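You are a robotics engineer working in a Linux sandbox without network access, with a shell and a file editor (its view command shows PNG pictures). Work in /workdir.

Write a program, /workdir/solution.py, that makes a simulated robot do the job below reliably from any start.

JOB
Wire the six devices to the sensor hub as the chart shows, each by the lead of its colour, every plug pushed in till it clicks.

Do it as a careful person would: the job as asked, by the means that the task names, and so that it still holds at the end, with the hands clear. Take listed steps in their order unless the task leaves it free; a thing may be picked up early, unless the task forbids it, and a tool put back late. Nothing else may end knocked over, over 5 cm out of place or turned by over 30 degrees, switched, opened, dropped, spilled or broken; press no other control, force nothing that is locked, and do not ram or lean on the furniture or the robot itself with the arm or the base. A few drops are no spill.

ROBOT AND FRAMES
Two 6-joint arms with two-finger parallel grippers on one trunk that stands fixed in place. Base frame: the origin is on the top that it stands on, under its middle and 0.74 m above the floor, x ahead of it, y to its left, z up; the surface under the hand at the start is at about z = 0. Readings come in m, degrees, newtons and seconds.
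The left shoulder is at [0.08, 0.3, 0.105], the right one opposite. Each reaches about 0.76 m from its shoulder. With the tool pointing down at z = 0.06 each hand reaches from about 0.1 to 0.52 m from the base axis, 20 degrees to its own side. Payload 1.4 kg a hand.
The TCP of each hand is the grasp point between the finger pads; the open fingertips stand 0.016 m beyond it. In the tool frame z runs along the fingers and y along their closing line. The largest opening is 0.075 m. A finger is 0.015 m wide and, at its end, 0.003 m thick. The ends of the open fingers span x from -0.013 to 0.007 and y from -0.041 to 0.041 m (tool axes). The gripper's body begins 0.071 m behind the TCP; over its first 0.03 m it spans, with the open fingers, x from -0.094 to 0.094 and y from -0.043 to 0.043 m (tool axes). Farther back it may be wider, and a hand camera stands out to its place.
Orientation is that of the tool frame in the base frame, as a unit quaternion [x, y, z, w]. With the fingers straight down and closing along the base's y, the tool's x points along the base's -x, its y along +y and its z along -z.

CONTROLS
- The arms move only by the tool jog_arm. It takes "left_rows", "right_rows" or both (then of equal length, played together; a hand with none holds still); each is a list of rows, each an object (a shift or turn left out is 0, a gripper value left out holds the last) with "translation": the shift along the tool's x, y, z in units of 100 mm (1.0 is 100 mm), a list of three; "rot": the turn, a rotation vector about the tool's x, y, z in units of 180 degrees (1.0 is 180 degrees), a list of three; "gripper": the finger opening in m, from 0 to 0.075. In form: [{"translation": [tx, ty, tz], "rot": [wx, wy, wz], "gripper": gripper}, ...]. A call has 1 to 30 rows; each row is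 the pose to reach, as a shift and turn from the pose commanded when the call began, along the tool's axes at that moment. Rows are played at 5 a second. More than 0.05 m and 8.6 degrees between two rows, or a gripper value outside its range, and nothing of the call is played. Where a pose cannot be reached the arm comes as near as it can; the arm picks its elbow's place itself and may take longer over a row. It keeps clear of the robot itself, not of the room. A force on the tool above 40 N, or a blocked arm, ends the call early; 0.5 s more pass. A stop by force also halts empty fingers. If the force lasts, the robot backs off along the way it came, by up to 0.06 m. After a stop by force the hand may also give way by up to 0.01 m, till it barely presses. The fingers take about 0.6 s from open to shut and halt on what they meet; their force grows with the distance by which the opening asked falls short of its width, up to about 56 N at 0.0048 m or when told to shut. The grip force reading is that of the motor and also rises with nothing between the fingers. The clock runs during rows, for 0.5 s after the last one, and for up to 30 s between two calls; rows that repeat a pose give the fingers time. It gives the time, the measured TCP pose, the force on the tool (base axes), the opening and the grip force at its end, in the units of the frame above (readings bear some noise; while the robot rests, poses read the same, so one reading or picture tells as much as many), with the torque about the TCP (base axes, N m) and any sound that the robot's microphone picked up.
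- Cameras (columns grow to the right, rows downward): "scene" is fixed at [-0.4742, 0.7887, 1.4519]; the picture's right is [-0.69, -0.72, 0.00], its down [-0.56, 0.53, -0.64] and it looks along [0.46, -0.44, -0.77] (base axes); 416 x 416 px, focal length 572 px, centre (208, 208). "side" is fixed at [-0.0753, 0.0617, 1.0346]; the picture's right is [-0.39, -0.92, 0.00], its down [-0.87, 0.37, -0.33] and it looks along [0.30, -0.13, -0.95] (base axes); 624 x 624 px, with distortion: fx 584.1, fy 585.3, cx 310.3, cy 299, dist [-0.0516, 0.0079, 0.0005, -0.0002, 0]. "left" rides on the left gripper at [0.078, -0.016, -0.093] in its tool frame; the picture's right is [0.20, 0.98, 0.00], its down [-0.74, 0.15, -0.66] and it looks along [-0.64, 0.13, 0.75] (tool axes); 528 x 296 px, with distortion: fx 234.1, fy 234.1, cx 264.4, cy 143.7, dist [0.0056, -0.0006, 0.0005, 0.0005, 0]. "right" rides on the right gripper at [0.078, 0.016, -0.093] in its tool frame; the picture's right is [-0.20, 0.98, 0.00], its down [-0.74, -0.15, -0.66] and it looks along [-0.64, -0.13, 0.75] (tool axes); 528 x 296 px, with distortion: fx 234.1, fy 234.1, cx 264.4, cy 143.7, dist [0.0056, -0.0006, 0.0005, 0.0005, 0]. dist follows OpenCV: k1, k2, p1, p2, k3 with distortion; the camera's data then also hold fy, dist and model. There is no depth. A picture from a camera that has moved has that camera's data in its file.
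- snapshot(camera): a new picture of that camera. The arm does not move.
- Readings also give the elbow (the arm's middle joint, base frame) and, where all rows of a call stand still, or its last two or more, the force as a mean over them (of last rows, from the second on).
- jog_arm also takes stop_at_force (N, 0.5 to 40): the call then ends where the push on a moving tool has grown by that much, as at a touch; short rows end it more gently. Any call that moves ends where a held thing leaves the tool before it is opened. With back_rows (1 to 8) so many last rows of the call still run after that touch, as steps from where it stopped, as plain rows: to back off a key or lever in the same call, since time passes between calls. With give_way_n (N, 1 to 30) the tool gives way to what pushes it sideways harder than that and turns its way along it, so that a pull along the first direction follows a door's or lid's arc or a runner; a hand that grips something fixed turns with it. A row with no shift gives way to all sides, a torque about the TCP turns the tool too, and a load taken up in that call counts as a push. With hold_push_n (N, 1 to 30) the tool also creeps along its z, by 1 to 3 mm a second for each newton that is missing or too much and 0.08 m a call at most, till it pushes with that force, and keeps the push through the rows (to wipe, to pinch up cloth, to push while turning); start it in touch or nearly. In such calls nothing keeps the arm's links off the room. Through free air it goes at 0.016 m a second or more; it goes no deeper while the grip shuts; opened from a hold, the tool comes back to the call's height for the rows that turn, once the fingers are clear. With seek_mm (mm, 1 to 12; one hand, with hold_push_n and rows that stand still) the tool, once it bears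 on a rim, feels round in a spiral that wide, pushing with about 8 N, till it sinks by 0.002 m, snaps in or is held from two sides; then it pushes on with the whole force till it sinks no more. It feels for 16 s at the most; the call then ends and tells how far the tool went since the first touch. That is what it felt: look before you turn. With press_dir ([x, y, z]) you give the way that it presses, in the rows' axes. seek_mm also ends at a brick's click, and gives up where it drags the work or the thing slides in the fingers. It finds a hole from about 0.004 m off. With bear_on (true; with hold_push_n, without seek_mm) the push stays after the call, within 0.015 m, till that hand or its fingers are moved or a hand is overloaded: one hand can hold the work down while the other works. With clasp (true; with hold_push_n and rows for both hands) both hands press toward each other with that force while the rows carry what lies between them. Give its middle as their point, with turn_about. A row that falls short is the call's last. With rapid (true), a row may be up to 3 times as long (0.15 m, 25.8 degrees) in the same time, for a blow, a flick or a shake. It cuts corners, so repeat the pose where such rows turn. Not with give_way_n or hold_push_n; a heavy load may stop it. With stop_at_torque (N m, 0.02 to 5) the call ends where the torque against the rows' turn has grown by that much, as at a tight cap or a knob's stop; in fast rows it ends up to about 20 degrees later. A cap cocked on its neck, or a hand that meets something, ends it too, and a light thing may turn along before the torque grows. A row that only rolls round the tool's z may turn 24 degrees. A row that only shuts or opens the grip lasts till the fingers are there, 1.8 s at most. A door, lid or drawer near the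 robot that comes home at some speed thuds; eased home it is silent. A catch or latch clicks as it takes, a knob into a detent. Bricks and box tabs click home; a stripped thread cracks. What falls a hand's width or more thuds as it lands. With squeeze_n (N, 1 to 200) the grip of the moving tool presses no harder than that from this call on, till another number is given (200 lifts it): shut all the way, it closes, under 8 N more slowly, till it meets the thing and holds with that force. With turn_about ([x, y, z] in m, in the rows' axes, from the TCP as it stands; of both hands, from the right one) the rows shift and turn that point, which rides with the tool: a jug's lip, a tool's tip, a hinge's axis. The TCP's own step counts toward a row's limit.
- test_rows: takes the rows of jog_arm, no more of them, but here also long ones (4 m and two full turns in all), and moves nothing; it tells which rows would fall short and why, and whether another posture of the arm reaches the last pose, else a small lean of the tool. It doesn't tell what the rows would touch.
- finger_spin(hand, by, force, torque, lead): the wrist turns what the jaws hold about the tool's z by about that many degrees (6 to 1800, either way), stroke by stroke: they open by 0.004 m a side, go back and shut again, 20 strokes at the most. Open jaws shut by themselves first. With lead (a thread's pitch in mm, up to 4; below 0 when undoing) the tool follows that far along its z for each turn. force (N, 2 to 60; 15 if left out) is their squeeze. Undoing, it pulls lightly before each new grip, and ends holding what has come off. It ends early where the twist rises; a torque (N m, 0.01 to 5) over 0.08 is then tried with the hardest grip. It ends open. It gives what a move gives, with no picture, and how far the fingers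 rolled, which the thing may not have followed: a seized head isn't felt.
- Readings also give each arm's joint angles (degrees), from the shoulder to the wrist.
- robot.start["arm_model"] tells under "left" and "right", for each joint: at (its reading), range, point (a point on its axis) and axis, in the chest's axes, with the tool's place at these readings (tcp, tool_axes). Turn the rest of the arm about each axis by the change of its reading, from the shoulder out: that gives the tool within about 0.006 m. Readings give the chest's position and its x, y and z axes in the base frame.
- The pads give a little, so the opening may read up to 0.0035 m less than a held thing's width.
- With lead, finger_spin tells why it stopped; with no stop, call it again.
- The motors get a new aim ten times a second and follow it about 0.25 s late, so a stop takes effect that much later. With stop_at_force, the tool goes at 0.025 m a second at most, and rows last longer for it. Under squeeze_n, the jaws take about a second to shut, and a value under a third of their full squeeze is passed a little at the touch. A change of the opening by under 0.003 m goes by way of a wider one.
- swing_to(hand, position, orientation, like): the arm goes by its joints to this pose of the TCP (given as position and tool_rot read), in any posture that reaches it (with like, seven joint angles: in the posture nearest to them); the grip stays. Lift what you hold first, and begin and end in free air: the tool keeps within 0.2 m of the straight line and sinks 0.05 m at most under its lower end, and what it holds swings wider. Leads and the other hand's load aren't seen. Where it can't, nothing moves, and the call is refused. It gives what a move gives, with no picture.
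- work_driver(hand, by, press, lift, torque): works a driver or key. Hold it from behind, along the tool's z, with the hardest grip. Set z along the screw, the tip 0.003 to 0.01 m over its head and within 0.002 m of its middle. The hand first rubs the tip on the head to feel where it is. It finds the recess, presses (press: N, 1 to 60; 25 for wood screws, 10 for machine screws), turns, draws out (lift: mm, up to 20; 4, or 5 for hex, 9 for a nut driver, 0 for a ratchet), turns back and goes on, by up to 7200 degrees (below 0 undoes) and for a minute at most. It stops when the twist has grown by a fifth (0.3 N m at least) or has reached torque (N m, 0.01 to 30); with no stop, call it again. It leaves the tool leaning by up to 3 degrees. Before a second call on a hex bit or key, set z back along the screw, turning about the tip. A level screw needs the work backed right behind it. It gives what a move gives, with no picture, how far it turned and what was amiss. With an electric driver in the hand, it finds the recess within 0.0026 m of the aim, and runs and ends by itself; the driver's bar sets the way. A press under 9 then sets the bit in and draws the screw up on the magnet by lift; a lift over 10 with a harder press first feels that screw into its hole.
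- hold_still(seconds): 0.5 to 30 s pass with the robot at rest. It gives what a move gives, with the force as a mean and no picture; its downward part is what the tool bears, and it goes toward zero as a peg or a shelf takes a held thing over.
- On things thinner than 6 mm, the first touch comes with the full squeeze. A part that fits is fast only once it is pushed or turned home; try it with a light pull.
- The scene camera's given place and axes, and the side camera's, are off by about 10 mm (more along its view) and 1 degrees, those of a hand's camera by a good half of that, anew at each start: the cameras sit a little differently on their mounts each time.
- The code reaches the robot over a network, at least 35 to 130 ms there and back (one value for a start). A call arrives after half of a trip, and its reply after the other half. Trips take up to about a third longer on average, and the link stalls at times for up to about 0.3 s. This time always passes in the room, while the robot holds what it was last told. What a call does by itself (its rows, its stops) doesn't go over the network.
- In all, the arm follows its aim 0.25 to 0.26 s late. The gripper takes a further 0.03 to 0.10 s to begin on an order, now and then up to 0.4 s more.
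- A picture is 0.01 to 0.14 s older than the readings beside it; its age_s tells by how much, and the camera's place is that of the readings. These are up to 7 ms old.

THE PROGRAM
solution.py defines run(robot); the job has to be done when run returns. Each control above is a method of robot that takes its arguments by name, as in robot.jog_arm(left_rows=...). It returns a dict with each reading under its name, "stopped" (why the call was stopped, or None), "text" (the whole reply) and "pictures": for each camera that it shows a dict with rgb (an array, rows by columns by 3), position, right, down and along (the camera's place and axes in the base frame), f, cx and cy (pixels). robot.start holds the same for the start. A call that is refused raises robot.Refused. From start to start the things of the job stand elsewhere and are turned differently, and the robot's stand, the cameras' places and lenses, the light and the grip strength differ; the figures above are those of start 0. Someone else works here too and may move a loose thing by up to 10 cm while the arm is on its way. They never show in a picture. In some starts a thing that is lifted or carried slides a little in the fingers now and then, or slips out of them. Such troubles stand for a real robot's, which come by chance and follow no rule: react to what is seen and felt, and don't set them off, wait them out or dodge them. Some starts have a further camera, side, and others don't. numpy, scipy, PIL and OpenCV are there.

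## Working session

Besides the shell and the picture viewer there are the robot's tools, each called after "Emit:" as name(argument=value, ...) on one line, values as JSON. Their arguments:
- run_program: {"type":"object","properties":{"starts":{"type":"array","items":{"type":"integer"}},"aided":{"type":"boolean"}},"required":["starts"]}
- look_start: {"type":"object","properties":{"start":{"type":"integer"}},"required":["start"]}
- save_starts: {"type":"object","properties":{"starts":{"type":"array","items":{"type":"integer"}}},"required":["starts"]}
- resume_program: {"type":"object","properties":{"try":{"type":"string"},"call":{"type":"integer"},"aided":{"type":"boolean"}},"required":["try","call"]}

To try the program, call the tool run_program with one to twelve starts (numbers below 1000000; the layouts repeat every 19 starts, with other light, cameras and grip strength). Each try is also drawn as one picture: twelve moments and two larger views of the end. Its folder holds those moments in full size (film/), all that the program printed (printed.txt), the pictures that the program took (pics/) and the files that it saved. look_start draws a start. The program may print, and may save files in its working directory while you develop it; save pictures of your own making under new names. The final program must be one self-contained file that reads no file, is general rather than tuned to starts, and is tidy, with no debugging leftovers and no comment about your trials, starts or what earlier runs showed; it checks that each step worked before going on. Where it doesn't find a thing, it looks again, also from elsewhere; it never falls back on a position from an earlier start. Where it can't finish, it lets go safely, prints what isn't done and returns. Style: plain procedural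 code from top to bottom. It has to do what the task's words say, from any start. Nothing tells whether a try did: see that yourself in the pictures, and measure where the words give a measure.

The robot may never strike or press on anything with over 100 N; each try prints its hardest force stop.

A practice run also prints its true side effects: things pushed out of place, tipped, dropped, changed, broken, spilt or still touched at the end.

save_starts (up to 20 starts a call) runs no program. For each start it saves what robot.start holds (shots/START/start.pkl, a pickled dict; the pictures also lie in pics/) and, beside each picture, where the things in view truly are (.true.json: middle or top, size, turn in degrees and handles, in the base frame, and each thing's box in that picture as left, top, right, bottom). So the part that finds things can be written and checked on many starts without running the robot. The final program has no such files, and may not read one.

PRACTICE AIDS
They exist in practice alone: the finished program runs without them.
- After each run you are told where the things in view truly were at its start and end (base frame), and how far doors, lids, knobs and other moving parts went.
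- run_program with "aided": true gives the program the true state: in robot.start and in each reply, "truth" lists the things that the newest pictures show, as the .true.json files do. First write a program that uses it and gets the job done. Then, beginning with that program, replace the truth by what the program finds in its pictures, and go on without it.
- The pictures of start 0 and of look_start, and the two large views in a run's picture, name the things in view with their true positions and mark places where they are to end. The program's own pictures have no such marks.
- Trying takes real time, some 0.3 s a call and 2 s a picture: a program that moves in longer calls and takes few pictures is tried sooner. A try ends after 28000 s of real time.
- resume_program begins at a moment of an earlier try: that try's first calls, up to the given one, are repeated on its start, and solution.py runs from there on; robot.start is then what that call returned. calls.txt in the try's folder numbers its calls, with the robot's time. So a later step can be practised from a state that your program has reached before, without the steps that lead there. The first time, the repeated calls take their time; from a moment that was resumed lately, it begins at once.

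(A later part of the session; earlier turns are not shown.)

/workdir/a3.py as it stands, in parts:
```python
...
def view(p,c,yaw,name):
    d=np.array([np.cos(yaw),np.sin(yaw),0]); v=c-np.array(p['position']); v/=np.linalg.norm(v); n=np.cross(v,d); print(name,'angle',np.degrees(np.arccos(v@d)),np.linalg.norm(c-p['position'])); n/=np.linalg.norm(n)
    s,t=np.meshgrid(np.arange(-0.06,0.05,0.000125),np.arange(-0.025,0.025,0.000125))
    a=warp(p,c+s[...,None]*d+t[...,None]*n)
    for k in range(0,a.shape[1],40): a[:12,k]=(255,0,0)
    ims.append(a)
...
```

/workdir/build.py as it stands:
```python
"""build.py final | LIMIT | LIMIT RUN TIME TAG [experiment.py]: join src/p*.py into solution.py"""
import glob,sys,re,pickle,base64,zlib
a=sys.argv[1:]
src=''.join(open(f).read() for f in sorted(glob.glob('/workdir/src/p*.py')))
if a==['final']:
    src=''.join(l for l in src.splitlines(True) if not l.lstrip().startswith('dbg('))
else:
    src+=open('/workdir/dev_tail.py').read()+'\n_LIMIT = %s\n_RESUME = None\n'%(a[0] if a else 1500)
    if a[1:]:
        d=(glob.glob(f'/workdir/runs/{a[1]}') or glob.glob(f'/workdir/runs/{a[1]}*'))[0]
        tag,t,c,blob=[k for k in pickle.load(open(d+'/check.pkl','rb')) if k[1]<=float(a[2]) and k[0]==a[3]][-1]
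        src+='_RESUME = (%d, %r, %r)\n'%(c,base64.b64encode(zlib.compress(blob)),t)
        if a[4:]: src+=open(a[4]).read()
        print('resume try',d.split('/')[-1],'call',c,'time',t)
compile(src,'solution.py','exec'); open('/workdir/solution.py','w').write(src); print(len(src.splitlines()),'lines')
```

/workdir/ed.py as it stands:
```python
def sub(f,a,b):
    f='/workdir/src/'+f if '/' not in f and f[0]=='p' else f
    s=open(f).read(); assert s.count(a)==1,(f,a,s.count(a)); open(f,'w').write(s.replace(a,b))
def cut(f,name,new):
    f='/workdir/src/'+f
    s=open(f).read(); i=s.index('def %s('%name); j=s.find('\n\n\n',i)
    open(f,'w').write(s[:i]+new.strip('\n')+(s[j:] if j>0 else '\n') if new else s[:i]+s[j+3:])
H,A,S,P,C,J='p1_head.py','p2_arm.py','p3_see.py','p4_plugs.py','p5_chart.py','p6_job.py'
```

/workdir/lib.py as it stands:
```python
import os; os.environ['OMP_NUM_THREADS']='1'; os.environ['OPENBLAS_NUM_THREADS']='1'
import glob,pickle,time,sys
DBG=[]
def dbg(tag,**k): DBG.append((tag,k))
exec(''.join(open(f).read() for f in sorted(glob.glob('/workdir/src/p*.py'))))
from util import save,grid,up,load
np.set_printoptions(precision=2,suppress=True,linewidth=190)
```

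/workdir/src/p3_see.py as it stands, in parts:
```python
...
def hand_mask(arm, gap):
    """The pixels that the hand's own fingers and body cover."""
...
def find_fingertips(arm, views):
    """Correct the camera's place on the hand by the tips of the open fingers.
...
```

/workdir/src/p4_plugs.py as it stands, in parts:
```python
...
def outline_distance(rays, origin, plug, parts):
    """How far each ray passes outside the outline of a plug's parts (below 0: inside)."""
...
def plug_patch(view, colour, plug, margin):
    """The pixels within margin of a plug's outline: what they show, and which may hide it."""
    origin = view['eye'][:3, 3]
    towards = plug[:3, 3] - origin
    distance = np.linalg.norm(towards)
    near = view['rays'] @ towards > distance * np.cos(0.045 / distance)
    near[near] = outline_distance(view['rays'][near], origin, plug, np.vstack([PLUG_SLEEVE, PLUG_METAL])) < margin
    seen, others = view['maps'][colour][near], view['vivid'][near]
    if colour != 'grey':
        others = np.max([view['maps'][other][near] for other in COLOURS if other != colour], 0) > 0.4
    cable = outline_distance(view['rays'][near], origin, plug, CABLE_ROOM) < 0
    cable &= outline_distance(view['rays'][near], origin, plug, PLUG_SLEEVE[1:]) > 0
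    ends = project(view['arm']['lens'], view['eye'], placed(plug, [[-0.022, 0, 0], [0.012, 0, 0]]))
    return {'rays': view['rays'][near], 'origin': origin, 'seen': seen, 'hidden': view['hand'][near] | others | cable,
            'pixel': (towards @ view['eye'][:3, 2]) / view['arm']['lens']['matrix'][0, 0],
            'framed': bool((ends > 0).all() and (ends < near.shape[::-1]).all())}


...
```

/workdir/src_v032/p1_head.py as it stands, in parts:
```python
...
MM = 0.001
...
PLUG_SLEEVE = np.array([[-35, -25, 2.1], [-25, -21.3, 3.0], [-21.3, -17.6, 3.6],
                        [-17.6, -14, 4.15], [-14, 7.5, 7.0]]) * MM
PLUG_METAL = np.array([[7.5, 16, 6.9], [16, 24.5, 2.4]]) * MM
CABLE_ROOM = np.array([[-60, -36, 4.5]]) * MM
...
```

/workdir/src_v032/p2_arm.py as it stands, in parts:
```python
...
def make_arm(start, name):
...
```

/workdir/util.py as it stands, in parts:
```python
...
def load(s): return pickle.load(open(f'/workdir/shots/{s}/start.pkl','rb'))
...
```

Emit:
save_starts(starts=[100,101,102,103,104,105,106,107,108,109,110,111,112,113,114,115,116,117,118,119])

```text
shots/100: start.pkl, pics/000_scene.true.json, pics/000_right.true.json, pics/000_left.true.json, pics/000_side.true.json
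shots/101: start.pkl, pics/000_scene.true.json, pics/000_right.true.json, pics/000_left.true.json, pics/000_side.true.json
shots/102: start.pkl, pics/000_scene.true.json, pics/000_right.true.json, pics/000_left.true.json, pics/000_side.true.json
shots/103: start.pkl, pics/000_scene.true.json, pics/000_right.true.json, pics/000_left.true.json, pics/000_side.true.json
shots/104: start.pkl, pics/000_scene.true.json, pics/000_right.true.json, pics/000_left.true.json, pics/000_side.true.json
shots/105: start.pkl, pics/000_scene.true.json, pics/000_right.true.json, pics/000_left.true.json, pics/000_side.true.json
shots/106: start.pkl, pics/000_scene.true.json, pics/000_right.true.json, pics/000_left.true.json, pics/000_side.true.json
shots/107: start.pkl, pics/000_scene.true.json, pics/000_right.true.json, pics/000_left.true.json, pics/000_side.true.json
shots/108: start.pkl, pics/000_scene.true.json, pics/000_right.true.json, pics/000_left.true.json, pics/000_side.true.json
shots/109: start.pkl, pics/000_scene.true.json, pics/000_right.true.json, pics/000_left.true.json, pics/000_side.true.json
shots/110: start.pkl, pics/000_scene.true.json, pics/000_right.true.json, pics/000_left.true.json, pics/000_side.true.json
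shots/111: start.pkl, pics/000_scene.true.json, pics/000_right.true.json, pics/000_left.true.json, pics/000_side.true.json
shots/112: start.pkl, pics/000_scene.true.json, pics/000_right.true.json, pics/000_left.true.json, pics/000_side.true.json
shots/113: start.pkl, pics/000_scene.true.json, pics/000_right.true.json, pics/000_left.true.json, pics/000_side.true.json
shots/114: start.pkl, pics/000_scene.true.json, pics/000_right.true.json, pics/000_left.true.json, pics/000_side.true.json
shots/115: start.pkl, pics/000_scene.true.json, pics/000_right.true.json, pics/000_left.true.json, pics/000_side.true.json
shots/116: start.pkl, pics/000_scene.true.json, pics/000_right.true.json, pics/000_left.true.json, pics/000_side.true.json
shots/117: start.pkl, pics/000_scene.true.json, pics/000_right.true.json, pics/000_left.true.json, pics/000_side.true.json
shots/118: start.pkl, pics/000_scene.true.json, pics/000_right.true.json, pics/000_left.true.json, pics/000_side.true.json
shots/119: start.pkl, pics/000_scene.true.json, pics/000_right.true.json, pics/000_left.true.json, pics/000_side.true.json
```

Emit:
save_starts(starts=[120,121,122,123,124,125,126,127,128,129,130,131,132,133,134,135,136,137,138,139])

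```text
shots/120: start.pkl, pics/000_scene.true.json, pics/000_right.true.json, pics/000_left.true.json, pics/000_side.true.json
shots/121: start.pkl, pics/000_scene.true.json, pics/000_right.true.json, pics/000_left.true.json, pics/000_side.true.json
shots/122: start.pkl, pics/000_scene.true.json, pics/000_right.true.json, pics/000_left.true.json, pics/000_side.true.json
shots/123: start.pkl, pics/000_scene.true.json, pics/000_right.true.json, pics/000_left.true.json, pics/000_side.true.json
shots/124: start.pkl, pics/000_scene.true.json, pics/000_right.true.json, pics/000_left.true.json, pics/000_side.true.json
shots/125: start.pkl, pics/000_scene.true.json, pics/000_right.true.json, pics/000_left.true.json, pics/000_side.true.json
shots/126: start.pkl, pics/000_scene.true.json, pics/000_right.true.json, pics/000_left.true.json, pics/000_side.true.json
shots/127: start.pkl, pics/000_scene.true.json, pics/000_right.true.json, pics/000_left.true.json, pics/000_side.true.json
shots/128: start.pkl, pics/000_scene.true.json, pics/000_right.true.json, pics/000_left.true.json, pics/000_side.true.json
shots/129: start.pkl, pics/000_scene.true.json, pics/000_right.true.json, pics/000_left.true.json, pics/000_side.true.json
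shots/130: start.pkl, pics/000_scene.true.json, pics/000_right.true.json, pics/000_left.true.json, pics/000_side.true.json
shots/131: start.pkl, pics/000_scene.true.json, pics/000_right.true.json, pics/000_left.true.json, pics/000_side.true.json
shots/132: start.pkl, pics/000_scene.true.json, pics/000_right.true.json, pics/000_left.true.json, pics/000_side.true.json
shots/133: start.pkl, pics/000_scene.true.json, pics/000_right.true.json, pics/000_left.true.json, pics/000_side.true.json
shots/134: start.pkl, pics/000_scene.true.json, pics/000_right.true.json, pics/000_left.true.json, pics/000_side.true.json
shots/135: start.pkl, pics/000_scene.true.json, pics/000_right.true.json, pics/000_left.true.json, pics/000_side.true.json
shots/136: start.pkl, pics/000_scene.true.json, pics/000_right.true.json, pics/000_left.true.json, pics/000_side.true.json
shots/137: start.pkl, pics/000_scene.true.json, pics/000_right.true.json, pics/000_left.true.json, pics/000_side.true.json
shots/138: start.pkl, pics/000_scene.true.json, pics/000_right.true.json, pics/000_left.true.json, pics/000_side.true.json
shots/139: start.pkl, pics/000_scene.true.json, pics/000_right.true.json, pics/000_left.true.json, pics/000_side.true.json
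```

Emit:
save_starts(starts=[140,141,142,143,144,145,146,147,148,149,150,151,152,153,154,155,156,157,158,159])

```text
shots/140: start.pkl, pics/000_scene.true.json, pics/000_right.true.json, pics/000_left.true.json, pics/000_side.true.json
shots/141: start.pkl, pics/000_scene.true.json, pics/000_right.true.json, pics/000_left.true.json, pics/000_side.true.json
shots/142: start.pkl, pics/000_scene.true.json, pics/000_right.true.json, pics/000_left.true.json, pics/000_side.true.json
shots/143: start.pkl, pics/000_scene.true.json, pics/000_right.true.json, pics/000_left.true.json, pics/000_side.true.json
shots/144: start.pkl, pics/000_scene.true.json, pics/000_right.true.json, pics/000_left.true.json, pics/000_side.true.json
shots/145: start.pkl, pics/000_scene.true.json, pics/000_right.true.json, pics/000_left.true.json, pics/000_side.true.json
shots/146: start.pkl, pics/000_scene.true.json, pics/000_right.true.json, pics/000_left.true.json, pics/000_side.true.json
shots/147: start.pkl, pics/000_scene.true.json, pics/000_right.true.json, pics/000_left.true.json, pics/000_side.true.json
shots/148: start.pkl, pics/000_scene.true.json, pics/000_right.true.json, pics/000_left.true.json, pics/000_side.true.json
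shots/149: start.pkl, pics/000_scene.true.json, pics/000_right.true.json, pics/000_left.true.json, pics/000_side.true.json
shots/150: start.pkl, pics/000_scene.true.json, pics/000_right.true.json, pics/000_left.true.json, pics/000_side.true.json
shots/151: start.pkl, pics/000_scene.true.json, pics/000_right.true.json, pics/000_left.true.json, pics/000_side.true.json
shots/152: start.pkl, pics/000_scene.true.json, pics/000_right.true.json, pics/000_left.true.json, pics/000_side.true.json
shots/153: start.pkl, pics/000_scene.true.json, pics/000_right.true.json, pics/000_left.true.json, pics/000_side.true.json
shots/154: start.pkl, pics/000_scene.true.json, pics/000_right.true.json, pics/000_left.true.json, pics/000_side.true.json
shots/155: start.pkl, pics/000_scene.true.json, pics/000_right.true.json, pics/000_left.true.json, pics/000_side.true.json
shots/156: start.pkl, pics/000_scene.true.json, pics/000_right.true.json, pics/000_left.true.json, pics/000_side.true.json
shots/157: start.pkl, pics/000_scene.true.json, pics/000_right.true.json, pics/000_left.true.json, pics/000_side.true.json
shots/158: start.pkl, pics/000_scene.true.json, pics/000_right.true.json, pics/000_left.true.json, pics/000_side.true.json
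shots/159: start.pkl, pics/000_scene.true.json, pics/000_right.true.json, pics/000_left.true.json, pics/000_side.true.json
```

Emit:
save_starts(starts=[160,161,162,163,164,165,166,167,168,169,170,171,172,173,174,175,176,177,178,179])

```text
shots/160: start.pkl, pics/000_scene.true.json, pics/000_right.true.json, pics/000_left.true.json, pics/000_side.true.json
shots/161: start.pkl, pics/000_scene.true.json, pics/000_right.true.json, pics/000_left.true.json, pics/000_side.true.json
shots/162: start.pkl, pics/000_scene.true.json, pics/000_right.true.json, pics/000_left.true.json, pics/000_side.true.json
shots/163: start.pkl, pics/000_scene.true.json, pics/000_right.true.json, pics/000_left.true.json, pics/000_side.true.json
shots/164: start.pkl, pics/000_scene.true.json, pics/000_right.true.json, pics/000_left.true.json, pics/000_side.true.json
shots/165: start.pkl, pics/000_scene.true.json, pics/000_right.true.json, pics/000_left.true.json, pics/000_side.true.json
shots/166: start.pkl, pics/000_scene.true.json, pics/000_right.true.json, pics/000_left.true.json, pics/000_side.true.json
shots/167: start.pkl, pics/000_scene.true.json, pics/000_right.true.json, pics/000_left.true.json, pics/000_side.true.json
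shots/168: start.pkl, pics/000_scene.true.json, pics/000_right.true.json, pics/000_left.true.json, pics/000_side.true.json
shots/169: start.pkl, pics/000_scene.true.json, pics/000_right.true.json, pics/000_left.true.json, pics/000_side.true.json
shots/170: start.pkl, pics/000_scene.true.json, pics/000_right.true.json, pics/000_left.true.json, pics/000_side.true.json
shots/171: start.pkl, pics/000_scene.true.json, pics/000_right.true.json, pics/000_left.true.json, pics/000_side.true.json
shots/172: start.pkl, pics/000_scene.true.json, pics/000_right.true.json, pics/000_left.true.json, pics/000_side.true.json
shots/173: start.pkl, pics/000_scene.true.json, pics/000_right.true.json, pics/000_left.true.json, pics/000_side.true.json
shots/174: start.pkl, pics/000_scene.true.json, pics/000_right.true.json, pics/000_left.true.json, pics/000_side.true.json
shots/175: start.pkl, pics/000_scene.true.json, pics/000_right.true.json, pics/000_left.true.json, pics/000_side.true.json
shots/176: start.pkl, pics/000_scene.true.json, pics/000_right.true.json, pics/000_left.true.json, pics/000_side.true.json
shots/177: start.pkl, pics/000_scene.true.json, pics/000_right.true.json, pics/000_left.true.json, pics/000_side.true.json
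shots/178: start.pkl, pics/000_scene.true.json, pics/000_right.true.json, pics/000_left.true.json, pics/000_side.true.json
shots/179: start.pkl, pics/000_scene.true.json, pics/000_right.true.json, pics/000_left.true.json, pics/000_side.true.json
```

```bash
cd /workdir && cat > e9.py <<'E'
from ed import *
sub(P,"""    cable = outline_distance(view['rays'][near], origin, plug, CABLE_ROOM) < 0
    cable &= outline_distance(view['rays'][near], origin, plug, PLUG_SLEEVE[1:]) > 0
""","""    unsure = outline_distance(view['rays'][near], origin, plug, CABLE_ROOM) < 0
    if colour == 'grey':
        unsure |= outline_distance(view['rays'][near], origin, plug, PLUG_METAL) < MM
    unsure &= outline_distance(view['rays'][near], origin, plug, PLUG_SLEEVE[1:]) > 0
""")
sub(P,"view['hand'][near] | others | cable,","view['hand'][near] | others | unsure,")
sub(P,"what they show, and which may hide it.","what they show, and which tell nothing about it.")
E
python3 e9.py
cat > t23.py <<'E'
from show import *
rows=[]
def stats(st,name):
    arm=make_arm(st,name); rgb=st['pictures'][name]['rgb']; free=~ndimage.binary_dilation(hand_mask(arm,0.075),iterations=25)
    f=rgb.astype(np.float32); light=f.mean(2); plain=free&(np.ptp(f,axis=2)<0.35*f.max(2)); w=np.percentile(light[plain],70); lit=plain&(light>0.6*w)&(f.max(2)<250)
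    c=np.median((f/np.maximum(light,1)[...,None])[lit],0); glare=(f.max(2)>250)[free].mean()
    hp=f-cv2.GaussianBlur(f,(0,0),1.5); noise=1.48*np.median(np.abs(hp[lit].mean(1)))/w*100; cn=1.48*np.median(np.abs(hp[lit][:,2]-hp[lit][:,0]))/w*100
    g=np.hypot(*np.gradient(cv2.GaussianBlur(light,(0,0),0.5))); sharp=np.percentile(g,99.7)/w
    DBG.clear(); ok=find_fingertips(arm,[dict(rgb=rgb,gap=0.075)]); sh=np.linalg.norm(DBG[-1][1]['shift'])/MM if ok else 0
    return [w,glare*100,np.log(c[2]/c[0])*100,np.log(c[1]**2/c[0]/c[2])*100,noise,cn,sharp*100,sh,arm['lens']['matrix'][0,0]]
names='white glare blue green noise cnoise sharp shift f'.split()
K=[];A=[]
for k in range(100,180):
    st=pickle.load(open('shots/%d/start.pkl'%k,'rb'))
    for n in ('left','right'): K.append('%d%s'%(k,n[0])); A.append(stats(st,n))
A=np.array(A); B=[]
for d in sorted(glob.glob('runs/03[12]_*')+glob.glob('runs/02[68]_*')):
    st=pickle.load(open(d+'/log.pkl','rb'))[1]; B+=[stats(st,n) for n in ('left','right')]
B=np.array(B)
for j,n in enumerate(names):
    o=np.argsort(A[:,j]); print(n,'run so far %.1f..%.1f'%(B[:,j].min(),B[:,j].max()),'| low',['%s %.1f'%(K[i],A[i,j]) for i in o[:4]],'high',['%s %.1f'%(K[i],A[i,j]) for i in o[::-1][:4]])
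E
python3 t23.py
```

```text
white run so far 122.7..243.3 | low ['104r 127.3', '125r 129.7', '151r 133.3', '111r 134.0'] high ['177l 244.7', '109l 237.3', '162l 230.0', '138l 219.0']
glare run so far 0.0..38.5 | low ['100l 0.0', '101r 0.0', '103l 0.0', '102r 0.0'] high ['177l 30.8', '162l 25.8', '109l 25.0', '109r 22.5']
blue run so far -23.5..33.4 | low ['140l -23.3', '107r -21.6', '168r -20.7', '153r -20.5'] high ['162l 13.8', '164r 8.7', '143l 7.4', '102r 5.6']
green run so far -3.4..15.4 | low ['177l -1.8', '167l -0.9', '121r -0.4', '141r -0.3'] high ['143l 12.2', '151r 11.9', '159l 11.6', '178r 10.1']
noise run so far 0.3..1.7 | low ['138l 0.3', '163l 0.3', '148l 0.4', '170l 0.4'] high ['151r 1.7', '111r 1.6', '121r 1.5', '133r 1.4']
cnoise run so far 0.3..1.0 | low ['138l 0.3', '177l 0.3', '163l 0.3', '170l 0.3'] high ['151r 1.1', '111r 1.0', '121r 1.0', '170r 0.8']
sharp run so far 21.8..44.7 | low ['128l 21.5', '173r 22.1', '139r 22.2', '155l 22.3'] high ['152r 44.5', '125r 43.1', '130r 41.7', '142r 40.8']
shift run so far 0.0..39.0 | low ['100l 0.0', '100r 0.0', '101l 0.0', '101r 0.0'] high ['106l 39.6', '102l 38.1', '132l 37.6', '146r 36.6']
f run so far 234.1..234.1 | low ['100l 234.1', '100r 234.1', '101l 234.1', '101r 234.1'] high ['179r 234.1', '179l 234.1', '178r 234.1', '178l 234.1']
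```

```bash
cd /workdir && python3 lint.py | grep -v shadows; python3 build.py 2500 && rm -rf src_v033 && cp -r src src_v033
```

```text
unused top set()
long [785, 1085, 1225, 1299, 1488, 1574]
1760 lines
```

Emit:
run_program(starts=[43,45,177,162,109,151,111,128,173,143,140,104], aided=true)

```text
start 43: the program ran to its end; ended at 924 s after 855 calls; force stops 0; side effects: none; picture: runs/037_start43/film.png
truly, at the start (base frame, m): grey lead middle [0.215, 0.187, 0.003]; grey plug middle [0.339, 0.214, 0.007], turned -92.0 degrees; grey plug middle [0.336, 0.15, 0.007], turned -92.0 degrees; yellow lead middle [0.291, 0.04, 0.003]; yellow plug middle [0.417, 0.054, 0.007], turned -98.0 degrees; yellow plug middle [0.407, -0.01, 0.007], turned -98.0 degrees; orange lead middle [0.292, 0.327, 0.003]; orange plug middle [0.409, 0.376, 0.007], turned -82.0 degrees; orange plug middle [0.418, 0.313, 0.007], turned -82.0 degrees; blue lead middle [0.258, -0.283, 0.003]; blue plug middle [0.375, -0.236, 0.007], turned -83.0 degrees; blue plug middle [0.383, -0.3, 0.007], turned -83.0 degrees; green lead middle [0.218, -0.405, 0.003]; green plug middle [0.316, -0.325, 0.007], turned -65.0 degrees; green plug middle [0.343, -0.383, 0.007], turned -65.0 degrees; purple lead middle [0.228, -0.066, 0.003]
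truly, at the end (base frame, m): grey lead middle [0.366, 0.181, 0.021]; grey plug middle [0.455, 0.337, 0.035], turned -89.0 degrees; grey plug middle [0.455, 0.025, 0.035], turned -90.0 degrees; yellow lead middle [0.358, 0.156, 0.015]; yellow plug middle [0.455, 0.067, 0.035], turned -91.0 degrees; yellow plug middle [0.454, 0.247, 0.035], turned -89.0 degrees; orange lead middle [0.343, 0.048, 0.017]; orange plug middle [0.454, 0.156, 0.034], turned -87.0 degrees; orange plug middle [0.455, -0.059, 0.035], turned -90.0 degrees; blue lead middle [0.373, -0.131, 0.02]; blue plug middle [0.455, -0.233, 0.035], turned -91.0 degrees; blue plug middle [0.455, -0.017, 0.034], turned -89.0 degrees; green lead middle [0.358, -0.233, 0.018]; green plug middle [0.455, -0.323, 0.035], turned -90.0 degrees; green plug middle [0.455, -0.143, 0.034], turned -89.0 degrees; purple lead middle [0.364, -0.25, 0.019]
filled 12 clock 923.6

start 45: the program ran to its end; ended at 966 s after 850 calls; force stops 0; side effects: none; picture: runs/037_start45/film.png
truly, at the start (base frame, m): grey lead middle [0.195, 0.132, 0.005]; grey plug middle [0.286, 0.227, 0.007], turned -57.0 degrees; grey plug middle [0.315, 0.16, 0.011], turned -60.0 degrees; yellow lead middle [0.286, 0.125, 0.003]; yellow plug middle [0.411, 0.139, 0.007], turned -97.0 degrees; yellow plug middle [0.403, 0.076, 0.007], turned -98.0 degrees; orange lead middle [0.27, 0.362, 0.003]; orange plug middle [0.396, 0.374, 0.007], turned -99.0 degrees; orange plug middle [0.387, 0.311, 0.007], turned -99.0 degrees; blue lead middle [0.226, -0.191, 0.003]; blue plug middle [0.347, -0.156, 0.007], turned -89.0 degrees; blue plug middle [0.349, -0.22, 0.007], turned -89.0 degrees; green lead middle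 [0.276, -0.32, 0.003]; green plug middle [0.402, -0.308, 0.007], turned -99.0 degrees; green plug middle [0.392, -0.371, 0.007], turned -99.0 degrees; purple lead middle [0.266, -0.053, 0.003]
truly, at the end (base frame, m): grey lead middle [0.398, 0.224, 0.034]; grey plug middle [0.455, 0.075, 0.035], turned -91.0 degrees; grey plug middle [0.454, 0.386, 0.035], turned -86.0 degrees; yellow lead middle [0.392, 0.213, 0.032]; yellow plug middle [0.454, 0.118, 0.035], turned 87.0 degrees; yellow plug middle [0.455, 0.297, 0.035], turned -90.0 degrees; orange lead middle [0.408, 0.128, 0.035]; orange plug middle [0.455, -0.009, 0.035], turned -91.0 degrees; orange plug middle [0.453, 0.207, 0.034], turned -89.0 degrees; blue lead middle [0.378, -0.108, 0.028]; blue plug middle [0.455, -0.183, 0.035], turned -91.0 degrees; blue plug middle [0.455, 0.032, 0.035], turned -88.0 degrees; green lead middle [0.363, -0.188, 0.021]; green plug middle [0.455, -0.273, 0.035], turned -90.0 degrees; green plug middle [0.455, -0.093, 0.035], turned -89.0 degrees; purple lead middle [0.385, -0.2, 0.025]
filled 12 clock 966.2

start 177: the program ran to its end; ended at 835 s after 781 calls; force stops 0; side effects: none; picture: runs/037_start177/film.png
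truly, at the start (base frame, m): grey lead middle [0.305, 0.175, 0.005]; grey plug middle [0.398, 0.235, 0.008], turned 133.0 degrees; grey plug middle [0.43, 0.189, 0.007], turned 93.0 degrees; yellow lead middle [0.282, 0.06, 0.003]; yellow plug middle [0.41, 0.08, 0.007], turned -90.0 degrees; yellow plug middle [0.399, 0.018, 0.007], turned -99.0 degrees; orange lead middle [0.267, 0.389, 0.003]; orange plug middle [0.391, 0.413, 0.007], turned -93.0 degrees; orange plug middle [0.387, 0.349, 0.007], turned -93.0 degrees; blue lead middle [0.256, -0.155, 0.003]; blue plug middle [0.381, -0.176, 0.007], turned -114.0 degrees; blue plug middle [0.354, -0.235, 0.007], turned -114.0 degrees; green lead middle [0.291, -0.313, 0.003]; green plug middle [0.414, -0.284, 0.007], turned -91.0 degrees; green plug middle [0.412, -0.348, 0.007], turned -91.0 degrees; purple lead middle [0.25, -0.025, 0.003]
truly, at the end (base frame, m): grey lead middle [0.379, 0.225, 0.023]; grey plug middle [0.455, 0.387, 0.035], turned 91.0 degrees; grey plug middle [0.455, 0.075, 0.035], turned 89.0 degrees; yellow lead middle [0.361, 0.197, 0.017]; yellow plug middle [0.455, 0.117, 0.034], turned -91.0 degrees; yellow plug middle [0.454, 0.296, 0.035], turned -88.0 degrees; orange lead middle [0.353, 0.109, 0.03]; orange plug middle [0.455, -0.009, 0.035], turned -91.0 degrees; orange plug middle [0.454, 0.206, 0.035], turned -87.0 degrees; blue lead middle [0.379, -0.079, 0.022]; blue plug middle [0.455, -0.183, 0.035], turned 89.0 degrees; blue plug middle [0.454, 0.033, 0.035], turned 90.0 degrees; green lead middle [0.36, -0.184, 0.016]; green plug middle [0.455, -0.273, 0.035], turned -90.0 degrees; green plug middle [0.454, -0.093, 0.035], turned -89.0 degrees; purple lead middle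 [0.371, -0.194, 0.02]
filled 12 clock 835.0

start 162: the program ran to its end; ended at 835 s after 770 calls; force stops 1, the hardest at 40 N; side effects: none; picture: runs/037_start162/film.png
truly, at the start (base frame, m): grey lead middle [0.236, 0.185, 0.004]; grey plug middle [0.356, 0.215, 0.007], turned -92.0 degrees; grey plug middle [0.36, 0.145, 0.007], turned -95.0 degrees; yellow lead middle [0.234, 0.058, 0.003]; yellow plug middle [0.36, 0.043, 0.007], turned -111.0 degrees; yellow plug middle [0.336, -0.017, 0.007], turned -111.0 degrees; orange lead middle [0.312, 0.258, 0.003]; orange plug middle [0.401, 0.351, 0.007], turned -58.0 degrees; orange plug middle [0.432, 0.294, 0.007], turned -58.0 degrees; blue lead middle [0.212, -0.18, 0.003]; blue plug middle [0.335, -0.209, 0.007], turned -118.0 degrees; blue plug middle [0.305, -0.265, 0.007], turned -118.0 degrees; green lead middle [0.282, -0.417, 0.003]; green plug middle [0.397, -0.363, 0.007], turned -80.0 degrees; green plug middle [0.408, -0.427, 0.007], turned -80.0 degrees; purple lead middle [0.297, -0.228, 0.009]
truly, at the end (base frame, m): grey lead middle [0.364, 0.177, 0.026]; grey plug middle [0.455, 0.336, 0.035], turned -88.0 degrees; grey plug middle [0.455, 0.025, 0.035], turned -91.0 degrees; yellow lead middle [0.357, 0.154, 0.02]; yellow plug middle [0.454, 0.067, 0.034], turned -91.0 degrees; yellow plug middle [0.454, 0.246, 0.035], turned -87.0 degrees; orange lead middle [0.369, 0.08, 0.023]; orange plug middle [0.454, -0.059, 0.034], turned 87.0 degrees; orange plug middle [0.455, 0.157, 0.034], turned -89.0 degrees; blue lead middle [0.358, -0.147, 0.021]; blue plug middle [0.454, -0.018, 0.036], turned -88.0 degrees; blue plug middle [0.455, -0.233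, 0.035], turned -90.0 degrees; green lead middle [0.356, -0.233, 0.02]; green plug middle [0.454, -0.322, 0.035], turned -92.0 degrees; green plug middle [0.454, -0.144, 0.034], turned -88.0 degrees; purple lead middle [0.367, -0.243, 0.02]
filled 12 clock 835.0

start 109: the program ran to its end; ended at 743 s after 678 calls; force stops 0; side effects: none; picture: runs/037_start109/film.png
truly, at the start (base frame, m): grey lead middle [0.294, 0.209, 0.003]; grey plug middle [0.385, 0.299, 0.007], turned -57.0 degrees; grey plug middle [0.412, 0.245, 0.007], turned -59.0 degrees; yellow lead middle [0.237, 0.137, 0.005]; yellow plug middle [0.358, 0.147, 0.007], turned -100.0 degrees; yellow plug middle [0.358, 0.085, 0.007], turned -102.0 degrees; orange lead middle [0.259, 0.458, 0.003]; orange plug middle [0.376, 0.411, 0.007], turned -127.0 degrees; orange plug middle [0.338, 0.359, 0.007], turned -127.0 degrees; blue lead middle [0.293, -0.136, 0.004]; blue plug middle [0.418, -0.115, 0.007], turned -95.0 degrees; blue plug middle [0.412, -0.178, 0.007], turned -96.0 degrees; green lead middle [0.193, -0.123, 0.003]; green plug middle [0.319, -0.139, 0.007], turned -112.0 degrees; green plug middle [0.294, -0.199, 0.007], turned -112.0 degrees; purple lead middle [0.278, -0.027, 0.003]
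truly, at the end (base frame, m): grey lead middle [0.375, 0.274, 0.024]; grey plug middle [0.455, 0.437, 0.035], turned -92.0 degrees; grey plug middle [0.455, 0.125, 0.035], turned -90.0 degrees; yellow lead middle [0.357, 0.252, 0.018]; yellow plug middle [0.455, 0.167, 0.035], turned -90.0 degrees; yellow plug middle [0.455, 0.347, 0.035], turned -89.0 degrees; orange lead middle [0.351, 0.166, 0.031]; orange plug middle [0.455, 0.041, 0.034], turned -90.0 degrees; orange plug middle [0.455, 0.257, 0.035], turned -90.0 degrees; blue lead middle [0.374, -0.037, 0.022]; blue plug middle [0.455, -0.133, 0.035], turned -90.0 degrees; blue plug middle [0.455, 0.083, 0.035], turned -90.0 degrees; green lead middle [0.34, -0.128, 0.017]; green plug middle [0.455, -0.043, 0.035], turned -89.0 degrees; green plug middle [0.455, -0.223, 0.035], turned -90.0 degrees; purple lead middle [0.365, -0.148, 0.022]
filled 12 clock 743.3

start 151: the program ran to its end; ended at 728 s after 655 calls; force stops 0; side effects: none; picture: runs/037_start151/film.png
truly, at the start (base frame, m): grey lead middle [0.236, 0.155, 0.005]; grey plug middle [0.342, 0.231, 0.007], turned -68.0 degrees; grey plug middle [0.358, 0.168, 0.007], turned -66.0 degrees; yellow lead middle [0.26, 0.148, 0.005]; yellow plug middle [0.379, 0.096, 0.007], turned -125.0 degrees; yellow plug middle [0.333, 0.047, 0.007], turned -129.0 degrees; orange lead middle [0.298, 0.212, 0.004]; orange plug middle [0.404, 0.282, 0.007], turned -71.0 degrees; orange plug middle [0.424, 0.223, 0.007], turned -73.0 degrees; blue lead middle [0.251, -0.216, 0.004]; blue plug middle [0.345, -0.136, 0.007], turned -64.0 degrees; blue plug middle [0.377, -0.192, 0.007], turned -64.0 degrees; green lead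 middle [0.253, -0.309, 0.004]; green plug middle [0.379, -0.327, 0.007], turned -112.0 degrees; green plug middle [0.354, -0.385, 0.007], turned -112.0 degrees; purple lead middle [0.283, 0.003, 0.003]
truly, at the end (base frame, m): grey lead middle [0.363, 0.231, 0.024]; grey plug middle [0.455, 0.387, 0.035], turned -89.0 degrees; grey plug middle [0.454, 0.076, 0.035], turned -93.0 degrees; yellow lead middle [0.366, 0.184, 0.022]; yellow plug middle [0.453, 0.117, 0.034], turned -90.0 degrees; yellow plug middle [0.453, 0.296, 0.035], turned -87.0 degrees; orange lead middle [0.368, 0.123, 0.025]; orange plug middle [0.455, -0.008, 0.035], turned -91.0 degrees; orange plug middle [0.454, 0.207, 0.034], turned -89.0 degrees; blue lead middle [0.345, -0.076, 0.016]; blue plug middle [0.455, 0.033, 0.035], turned -89.0 degrees; blue plug middle [0.455, -0.183, 0.035], turned -90.0 degrees; green lead middle [0.374, -0.176, 0.024]; green plug middle [0.455, -0.273, 0.035], turned -91.0 degrees; green plug middle [0.455, -0.093, 0.034], turned -89.0 degrees; purple lead middle [0.369, -0.204, 0.026]
filled 12 clock 728.0

start 111: the program ran to its end; ended at 808 s after 775 calls; force stops 0; side effects: none; picture: runs/037_start111/film.png
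truly, at the start (base frame, m): grey lead middle [0.301, 0.256, 0.003]; grey plug middle [0.422, 0.217, 0.007], turned -123.0 degrees; grey plug middle [0.387, 0.163, 0.007], turned -123.0 degrees; yellow lead middle [0.239, 0.119, 0.003]; yellow plug middle [0.365, 0.103, 0.007], turned -112.0 degrees; yellow plug middle [0.341, 0.044, 0.007], turned -112.0 degrees; orange lead middle [0.294, 0.379, 0.003]; orange plug middle [0.42, 0.362, 0.007], turned -112.0 degrees; orange plug middle [0.396, 0.303, 0.007], turned -112.0 degrees; blue lead middle [0.241, -0.141, 0.003]; blue plug middle [0.365, -0.169, 0.007], turned -117.0 degrees; blue plug middle [0.335, -0.226, 0.007], turned -117.0 degrees; green lead middle [0.291, -0.269, 0.003]; green plug middle [0.418, -0.234, 0.007], turned -100.0 degrees; green plug middle [0.406, -0.298, 0.007], turned -100.0 degrees; purple lead middle [0.297, -0.005, 0.003]
truly, at the end (base frame, m): grey lead middle [0.378, 0.224, 0.025]; grey plug middle [0.455, 0.387, 0.036], turned -88.0 degrees; grey plug middle [0.455, 0.075, 0.035], turned -90.0 degrees; yellow lead middle [0.358, 0.201, 0.017]; yellow plug middle [0.455, 0.117, 0.035], turned -91.0 degrees; yellow plug middle [0.454, 0.296, 0.034], turned -88.0 degrees; orange lead middle [0.351, 0.116, 0.029]; orange plug middle [0.454, -0.009, 0.034], turned -90.0 degrees; orange plug middle [0.455, 0.207, 0.034], turned -90.0 degrees; blue lead middle [0.361, -0.075, 0.023]; blue plug middle [0.453, -0.182, 0.035], turned -93.0 degrees; blue plug middle [0.454, 0.032, 0.035], turned -88.0 degrees; green lead middle [0.351, -0.18, 0.029]; green plug middle [0.455, -0.273, 0.035], turned -88.0 degrees; green plug middle [0.455, -0.093, 0.035], turned -90.0 degrees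; purple lead middle [0.365, -0.206, 0.017]
filled 12 clock 808.4

start 128: the program ran to its end; ended at 826 s after 749 calls; force stops 0; side effects: none; picture: runs/037_start128/film.png
truly, at the start (base frame, m): grey lead middle [0.294, 0.209, 0.003]; grey plug middle [0.385, 0.299, 0.007], turned -57.0 degrees; grey plug middle [0.412, 0.245, 0.007], turned -59.0 degrees; yellow lead middle [0.237, 0.137, 0.005]; yellow plug middle [0.358, 0.147, 0.007], turned -100.0 degrees; yellow plug middle [0.358, 0.085, 0.007], turned -102.0 degrees; orange lead middle [0.259, 0.458, 0.003]; orange plug middle [0.376, 0.411, 0.007], turned -127.0 degrees; orange plug middle [0.338, 0.359, 0.007], turned -127.0 degrees; blue lead middle [0.293, -0.136, 0.004]; blue plug middle [0.418, -0.115, 0.007], turned -95.0 degrees; blue plug middle [0.412, -0.178, 0.007], turned -96.0 degrees; green lead middle [0.193, -0.123, 0.003]; green plug middle [0.319, -0.139, 0.007], turned -112.0 degrees; green plug middle [0.294, -0.199, 0.007], turned -112.0 degrees; purple lead middle [0.278, -0.027, 0.003]
truly, at the end (base frame, m): grey lead middle [0.375, 0.273, 0.024]; grey plug middle [0.455, 0.437, 0.035], turned -92.0 degrees; grey plug middle [0.454, 0.125, 0.034], turned -90.0 degrees; yellow lead middle [0.358, 0.251, 0.019]; yellow plug middle [0.455, 0.167, 0.035], turned -90.0 degrees; yellow plug middle [0.455, 0.347, 0.035], turned -89.0 degrees; orange lead middle [0.351, 0.165, 0.031]; orange plug middle [0.455, 0.041, 0.035], turned -90.0 degrees; orange plug middle [0.454, 0.257, 0.034], turned -90.0 degrees; blue lead middle [0.37, -0.032, 0.022]; blue plug middle [0.454, -0.132, 0.035], turned -92.0 degrees; blue plug middle [0.454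, 0.082, 0.036], turned -88.0 degrees; green lead middle [0.342, -0.129, 0.014]; green plug middle [0.455, -0.043, 0.035], turned -90.0 degrees; green plug middle [0.454, -0.223, 0.036], turned -91.0 degrees; purple lead middle [0.367, -0.148, 0.021]
filled 12 clock 826.4

start 173: the program ran to its end; ended at 1671 s after 1372 calls; force stops 0; side effects: none; picture: runs/037_start173/film.png
truly, at the start (base frame, m): grey lead middle [0.229, 0.125, 0.003]; grey plug middle [0.331, 0.201, 0.007], turned -68.0 degrees; grey plug middle [0.355, 0.142, 0.007], turned -68.0 degrees; yellow lead middle [0.231, -0.026, 0.004]; yellow plug middle [0.336, 0.046, 0.007], turned -68.0 degrees; yellow plug middle [0.357, -0.015, 0.007], turned -70.0 degrees; orange lead middle [0.25, 0.3, 0.003]; orange plug middle [0.373, 0.333, 0.007], turned -89.0 degrees; orange plug middle [0.373, 0.269, 0.007], turned -89.0 degrees; blue lead middle [0.256, -0.175, 0.003]; blue plug middle [0.38, -0.201, 0.007], turned -116.0 degrees; blue plug middle [0.351, -0.258, 0.007], turned -116.0 degrees; green lead middle [0.296, -0.382, 0.003]; green plug middle [0.409, -0.324, 0.007], turned -77.0 degrees; green plug middle [0.423, -0.387, 0.007], turned -77.0 degrees; purple lead middle [0.284, -0.093, 0.004]
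truly, at the end (base frame, m): grey lead middle [0.365, 0.179, 0.02]; grey plug middle [0.455, 0.337, 0.035], turned -89.0 degrees; grey plug middle [0.455, 0.026, 0.035], turned -91.0 degrees; yellow lead middle [0.385, 0.096, 0.022]; yellow plug middle [0.454, 0.066, 0.035], turned -87.0 degrees; yellow plug middle [0.453, 0.245, 0.035], turned -86.0 degrees; orange lead middle [0.387, 0.054, 0.02]; orange plug middle [0.454, -0.059, 0.034], turned -90.0 degrees; orange plug middle [0.455, 0.156, 0.034], turned -88.0 degrees; blue lead middle [0.361, -0.125, 0.021]; blue plug middle [0.454, -0.232, 0.034], turned -93.0 degrees; blue plug middle [0.453, -0.018, 0.035], turned -88.0 degrees; green lead middle [0.359, -0.229, 0.016]; green plug middle [0.455, -0.323, 0.035], turned -91.0 degrees; green plug middle [0.455, -0.143, 0.035], turned -89.0 degrees; purple lead middle [0.384, -0.256, 0.025]
filled 12 clock 1670.5

start 143: the program ran to its end; ended at 761 s after 664 calls; force stops 0; side effects: none; picture: runs/037_start143/film.png
truly, at the start (base frame, m): grey lead middle [0.236, 0.185, 0.004]; grey plug middle [0.356, 0.215, 0.007], turned -92.0 degrees; grey plug middle [0.36, 0.145, 0.007], turned -95.0 degrees; yellow lead middle [0.234, 0.058, 0.003]; yellow plug middle [0.36, 0.043, 0.007], turned -111.0 degrees; yellow plug middle [0.336, -0.017, 0.007], turned -111.0 degrees; orange lead middle [0.312, 0.258, 0.003]; orange plug middle [0.401, 0.351, 0.007], turned -58.0 degrees; orange plug middle [0.432, 0.294, 0.007], turned -58.0 degrees; blue lead middle [0.212, -0.18, 0.003]; blue plug middle [0.335, -0.209, 0.007], turned -118.0 degrees; blue plug middle [0.305, -0.265, 0.007], turned -118.0 degrees; green lead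 middle [0.282, -0.417, 0.003]; green plug middle [0.397, -0.363, 0.007], turned -80.0 degrees; green plug middle [0.408, -0.427, 0.007], turned -80.0 degrees; purple lead middle [0.297, -0.228, 0.009]
truly, at the end (base frame, m): grey lead middle [0.364, 0.174, 0.02]; grey plug middle [0.454, 0.336, 0.034], turned -87.0 degrees; grey plug middle [0.455, 0.025, 0.035], turned -91.0 degrees; yellow lead middle [0.367, 0.133, 0.019]; yellow plug middle [0.455, 0.067, 0.035], turned -91.0 degrees; yellow plug middle [0.454, 0.246, 0.035], turned -86.0 degrees; orange lead middle [0.372, 0.082, 0.025]; orange plug middle [0.454, -0.059, 0.034], turned 86.0 degrees; orange plug middle [0.455, 0.157, 0.034], turned -90.0 degrees; blue lead middle [0.372, -0.128, 0.021]; blue plug middle [0.454, -0.232, 0.035], turned -93.0 degrees; blue plug middle [0.455, -0.017, 0.035], turned -89.0 degrees; green lead middle [0.359, -0.234, 0.018]; green plug middle [0.455, -0.323, 0.035], turned -90.0 degrees; green plug middle [0.455, -0.143, 0.035], turned -90.0 degrees; purple lead middle [0.365, -0.248, 0.024]
filled 12 clock 760.8

start 140: the program ran to its end; ended at 743 s after 678 calls; force stops 0; side effects: none; picture: runs/037_start140/film.png
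truly, at the start (base frame, m): grey lead middle [0.195, 0.132, 0.005]; grey plug middle [0.286, 0.227, 0.007], turned -57.0 degrees; grey plug middle [0.315, 0.16, 0.011], turned -60.0 degrees; yellow lead middle [0.286, 0.125, 0.003]; yellow plug middle [0.411, 0.139, 0.007], turned -97.0 degrees; yellow plug middle [0.403, 0.076, 0.007], turned -98.0 degrees; orange lead middle [0.27, 0.362, 0.003]; orange plug middle [0.396, 0.374, 0.007], turned -99.0 degrees; orange plug middle [0.387, 0.311, 0.007], turned -99.0 degrees; blue lead middle [0.226, -0.191, 0.003]; blue plug middle [0.347, -0.156, 0.007], turned -89.0 degrees; blue plug middle [0.349, -0.22, 0.007], turned -89.0 degrees; green lead middle [0.276, -0.32, 0.003]; green plug middle [0.402, -0.308, 0.007], turned -99.0 degrees; green plug middle [0.392, -0.371, 0.007], turned -99.0 degrees; purple lead middle [0.266, -0.053, 0.003]
truly, at the end (base frame, m): grey lead middle [0.366, 0.227, 0.018]; grey plug middle [0.455, 0.387, 0.035], turned -90.0 degrees; grey plug middle [0.455, 0.075, 0.035], turned -91.0 degrees; yellow lead middle [0.374, 0.206, 0.022]; yellow plug middle [0.455, 0.117, 0.035], turned -91.0 degrees; yellow plug middle [0.455, 0.297, 0.035], turned -90.0 degrees; orange lead middle [0.352, 0.108, 0.027]; orange plug middle [0.455, -0.009, 0.035], turned -90.0 degrees; orange plug middle [0.455, 0.207, 0.035], turned -90.0 degrees; blue lead middle [0.357, -0.078, 0.026]; blue plug middle [0.455, -0.183, 0.035], turned -90.0 degrees; blue plug middle [0.455, 0.033, 0.035], turned -90.0 degrees; green lead middle [0.358, -0.183, 0.019]; green plug middle [0.455, -0.273, 0.035], turned -90.0 degrees; green plug middle [0.455, -0.093, 0.035], turned -90.0 degrees; purple lead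 middle [0.37, -0.205, 0.026]
filled 12 clock 742.7

start 104: the program ran to its end; ended at 1307 s after 1096 calls; force stops 2, the hardest at 46 N; side effects: none; picture: runs/037_start104/film.png
truly, at the start (base frame, m): grey lead middle [0.242, 0.145, 0.003]; grey plug middle [0.367, 0.169, 0.007], turned -94.0 degrees; grey plug middle [0.362, 0.105, 0.007], turned -94.0 degrees; yellow lead middle [0.226, 0.001, 0.003]; yellow plug middle [0.352, 0.014, 0.007], turned -97.0 degrees; yellow plug middle [0.342, -0.048, 0.007], turned -102.0 degrees; orange lead middle [0.278, 0.226, 0.003]; orange plug middle [0.398, 0.269, 0.007], turned -85.0 degrees; orange plug middle [0.403, 0.205, 0.007], turned -85.0 degrees; blue lead middle [0.218, -0.265, 0.003]; blue plug middle [0.34, -0.23, 0.007], turned -88.0 degrees; blue plug middle [0.341, -0.294, 0.007], turned -88.0 degrees; green lead middle [0.283, -0.334, 0.003]; green plug middle [0.414, -0.329, 0.007], turned -113.0 degrees; green plug middle [0.389, -0.388, 0.007], turned -113.0 degrees; purple lead middle [0.2, -0.105, 0.003]
truly, at the end (base frame, m): grey lead middle [0.365, 0.131, 0.019]; grey plug middle [0.454, 0.286, 0.034], turned -88.0 degrees; grey plug middle [0.455, -0.025, 0.035], turned -91.0 degrees; yellow lead middle [0.353, 0.104, 0.026]; yellow plug middle [0.455, 0.017, 0.035], turned -91.0 degrees; yellow plug middle [0.455, 0.196, 0.035], turned -87.0 degrees; orange lead middle [0.365, -0.035, 0.018]; orange plug middle [0.452, -0.11, 0.034], turned -88.0 degrees; orange plug middle [0.454, 0.106, 0.035], turned -87.0 degrees; blue lead middle [0.355, -0.192, 0.019]; blue plug middle [0.455, -0.068, 0.035], turned -88.0 degrees; blue plug middle [0.455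, -0.283, 0.035], turned -90.0 degrees; green lead middle [0.341, -0.295, 0.018]; green plug middle [0.455, -0.193, 0.035], turned -89.0 degrees; green plug middle [0.455, -0.373, 0.035], turned -90.0 degrees; purple lead middle [0.385, -0.283, 0.03]
filled 12 clock 1307.4
```

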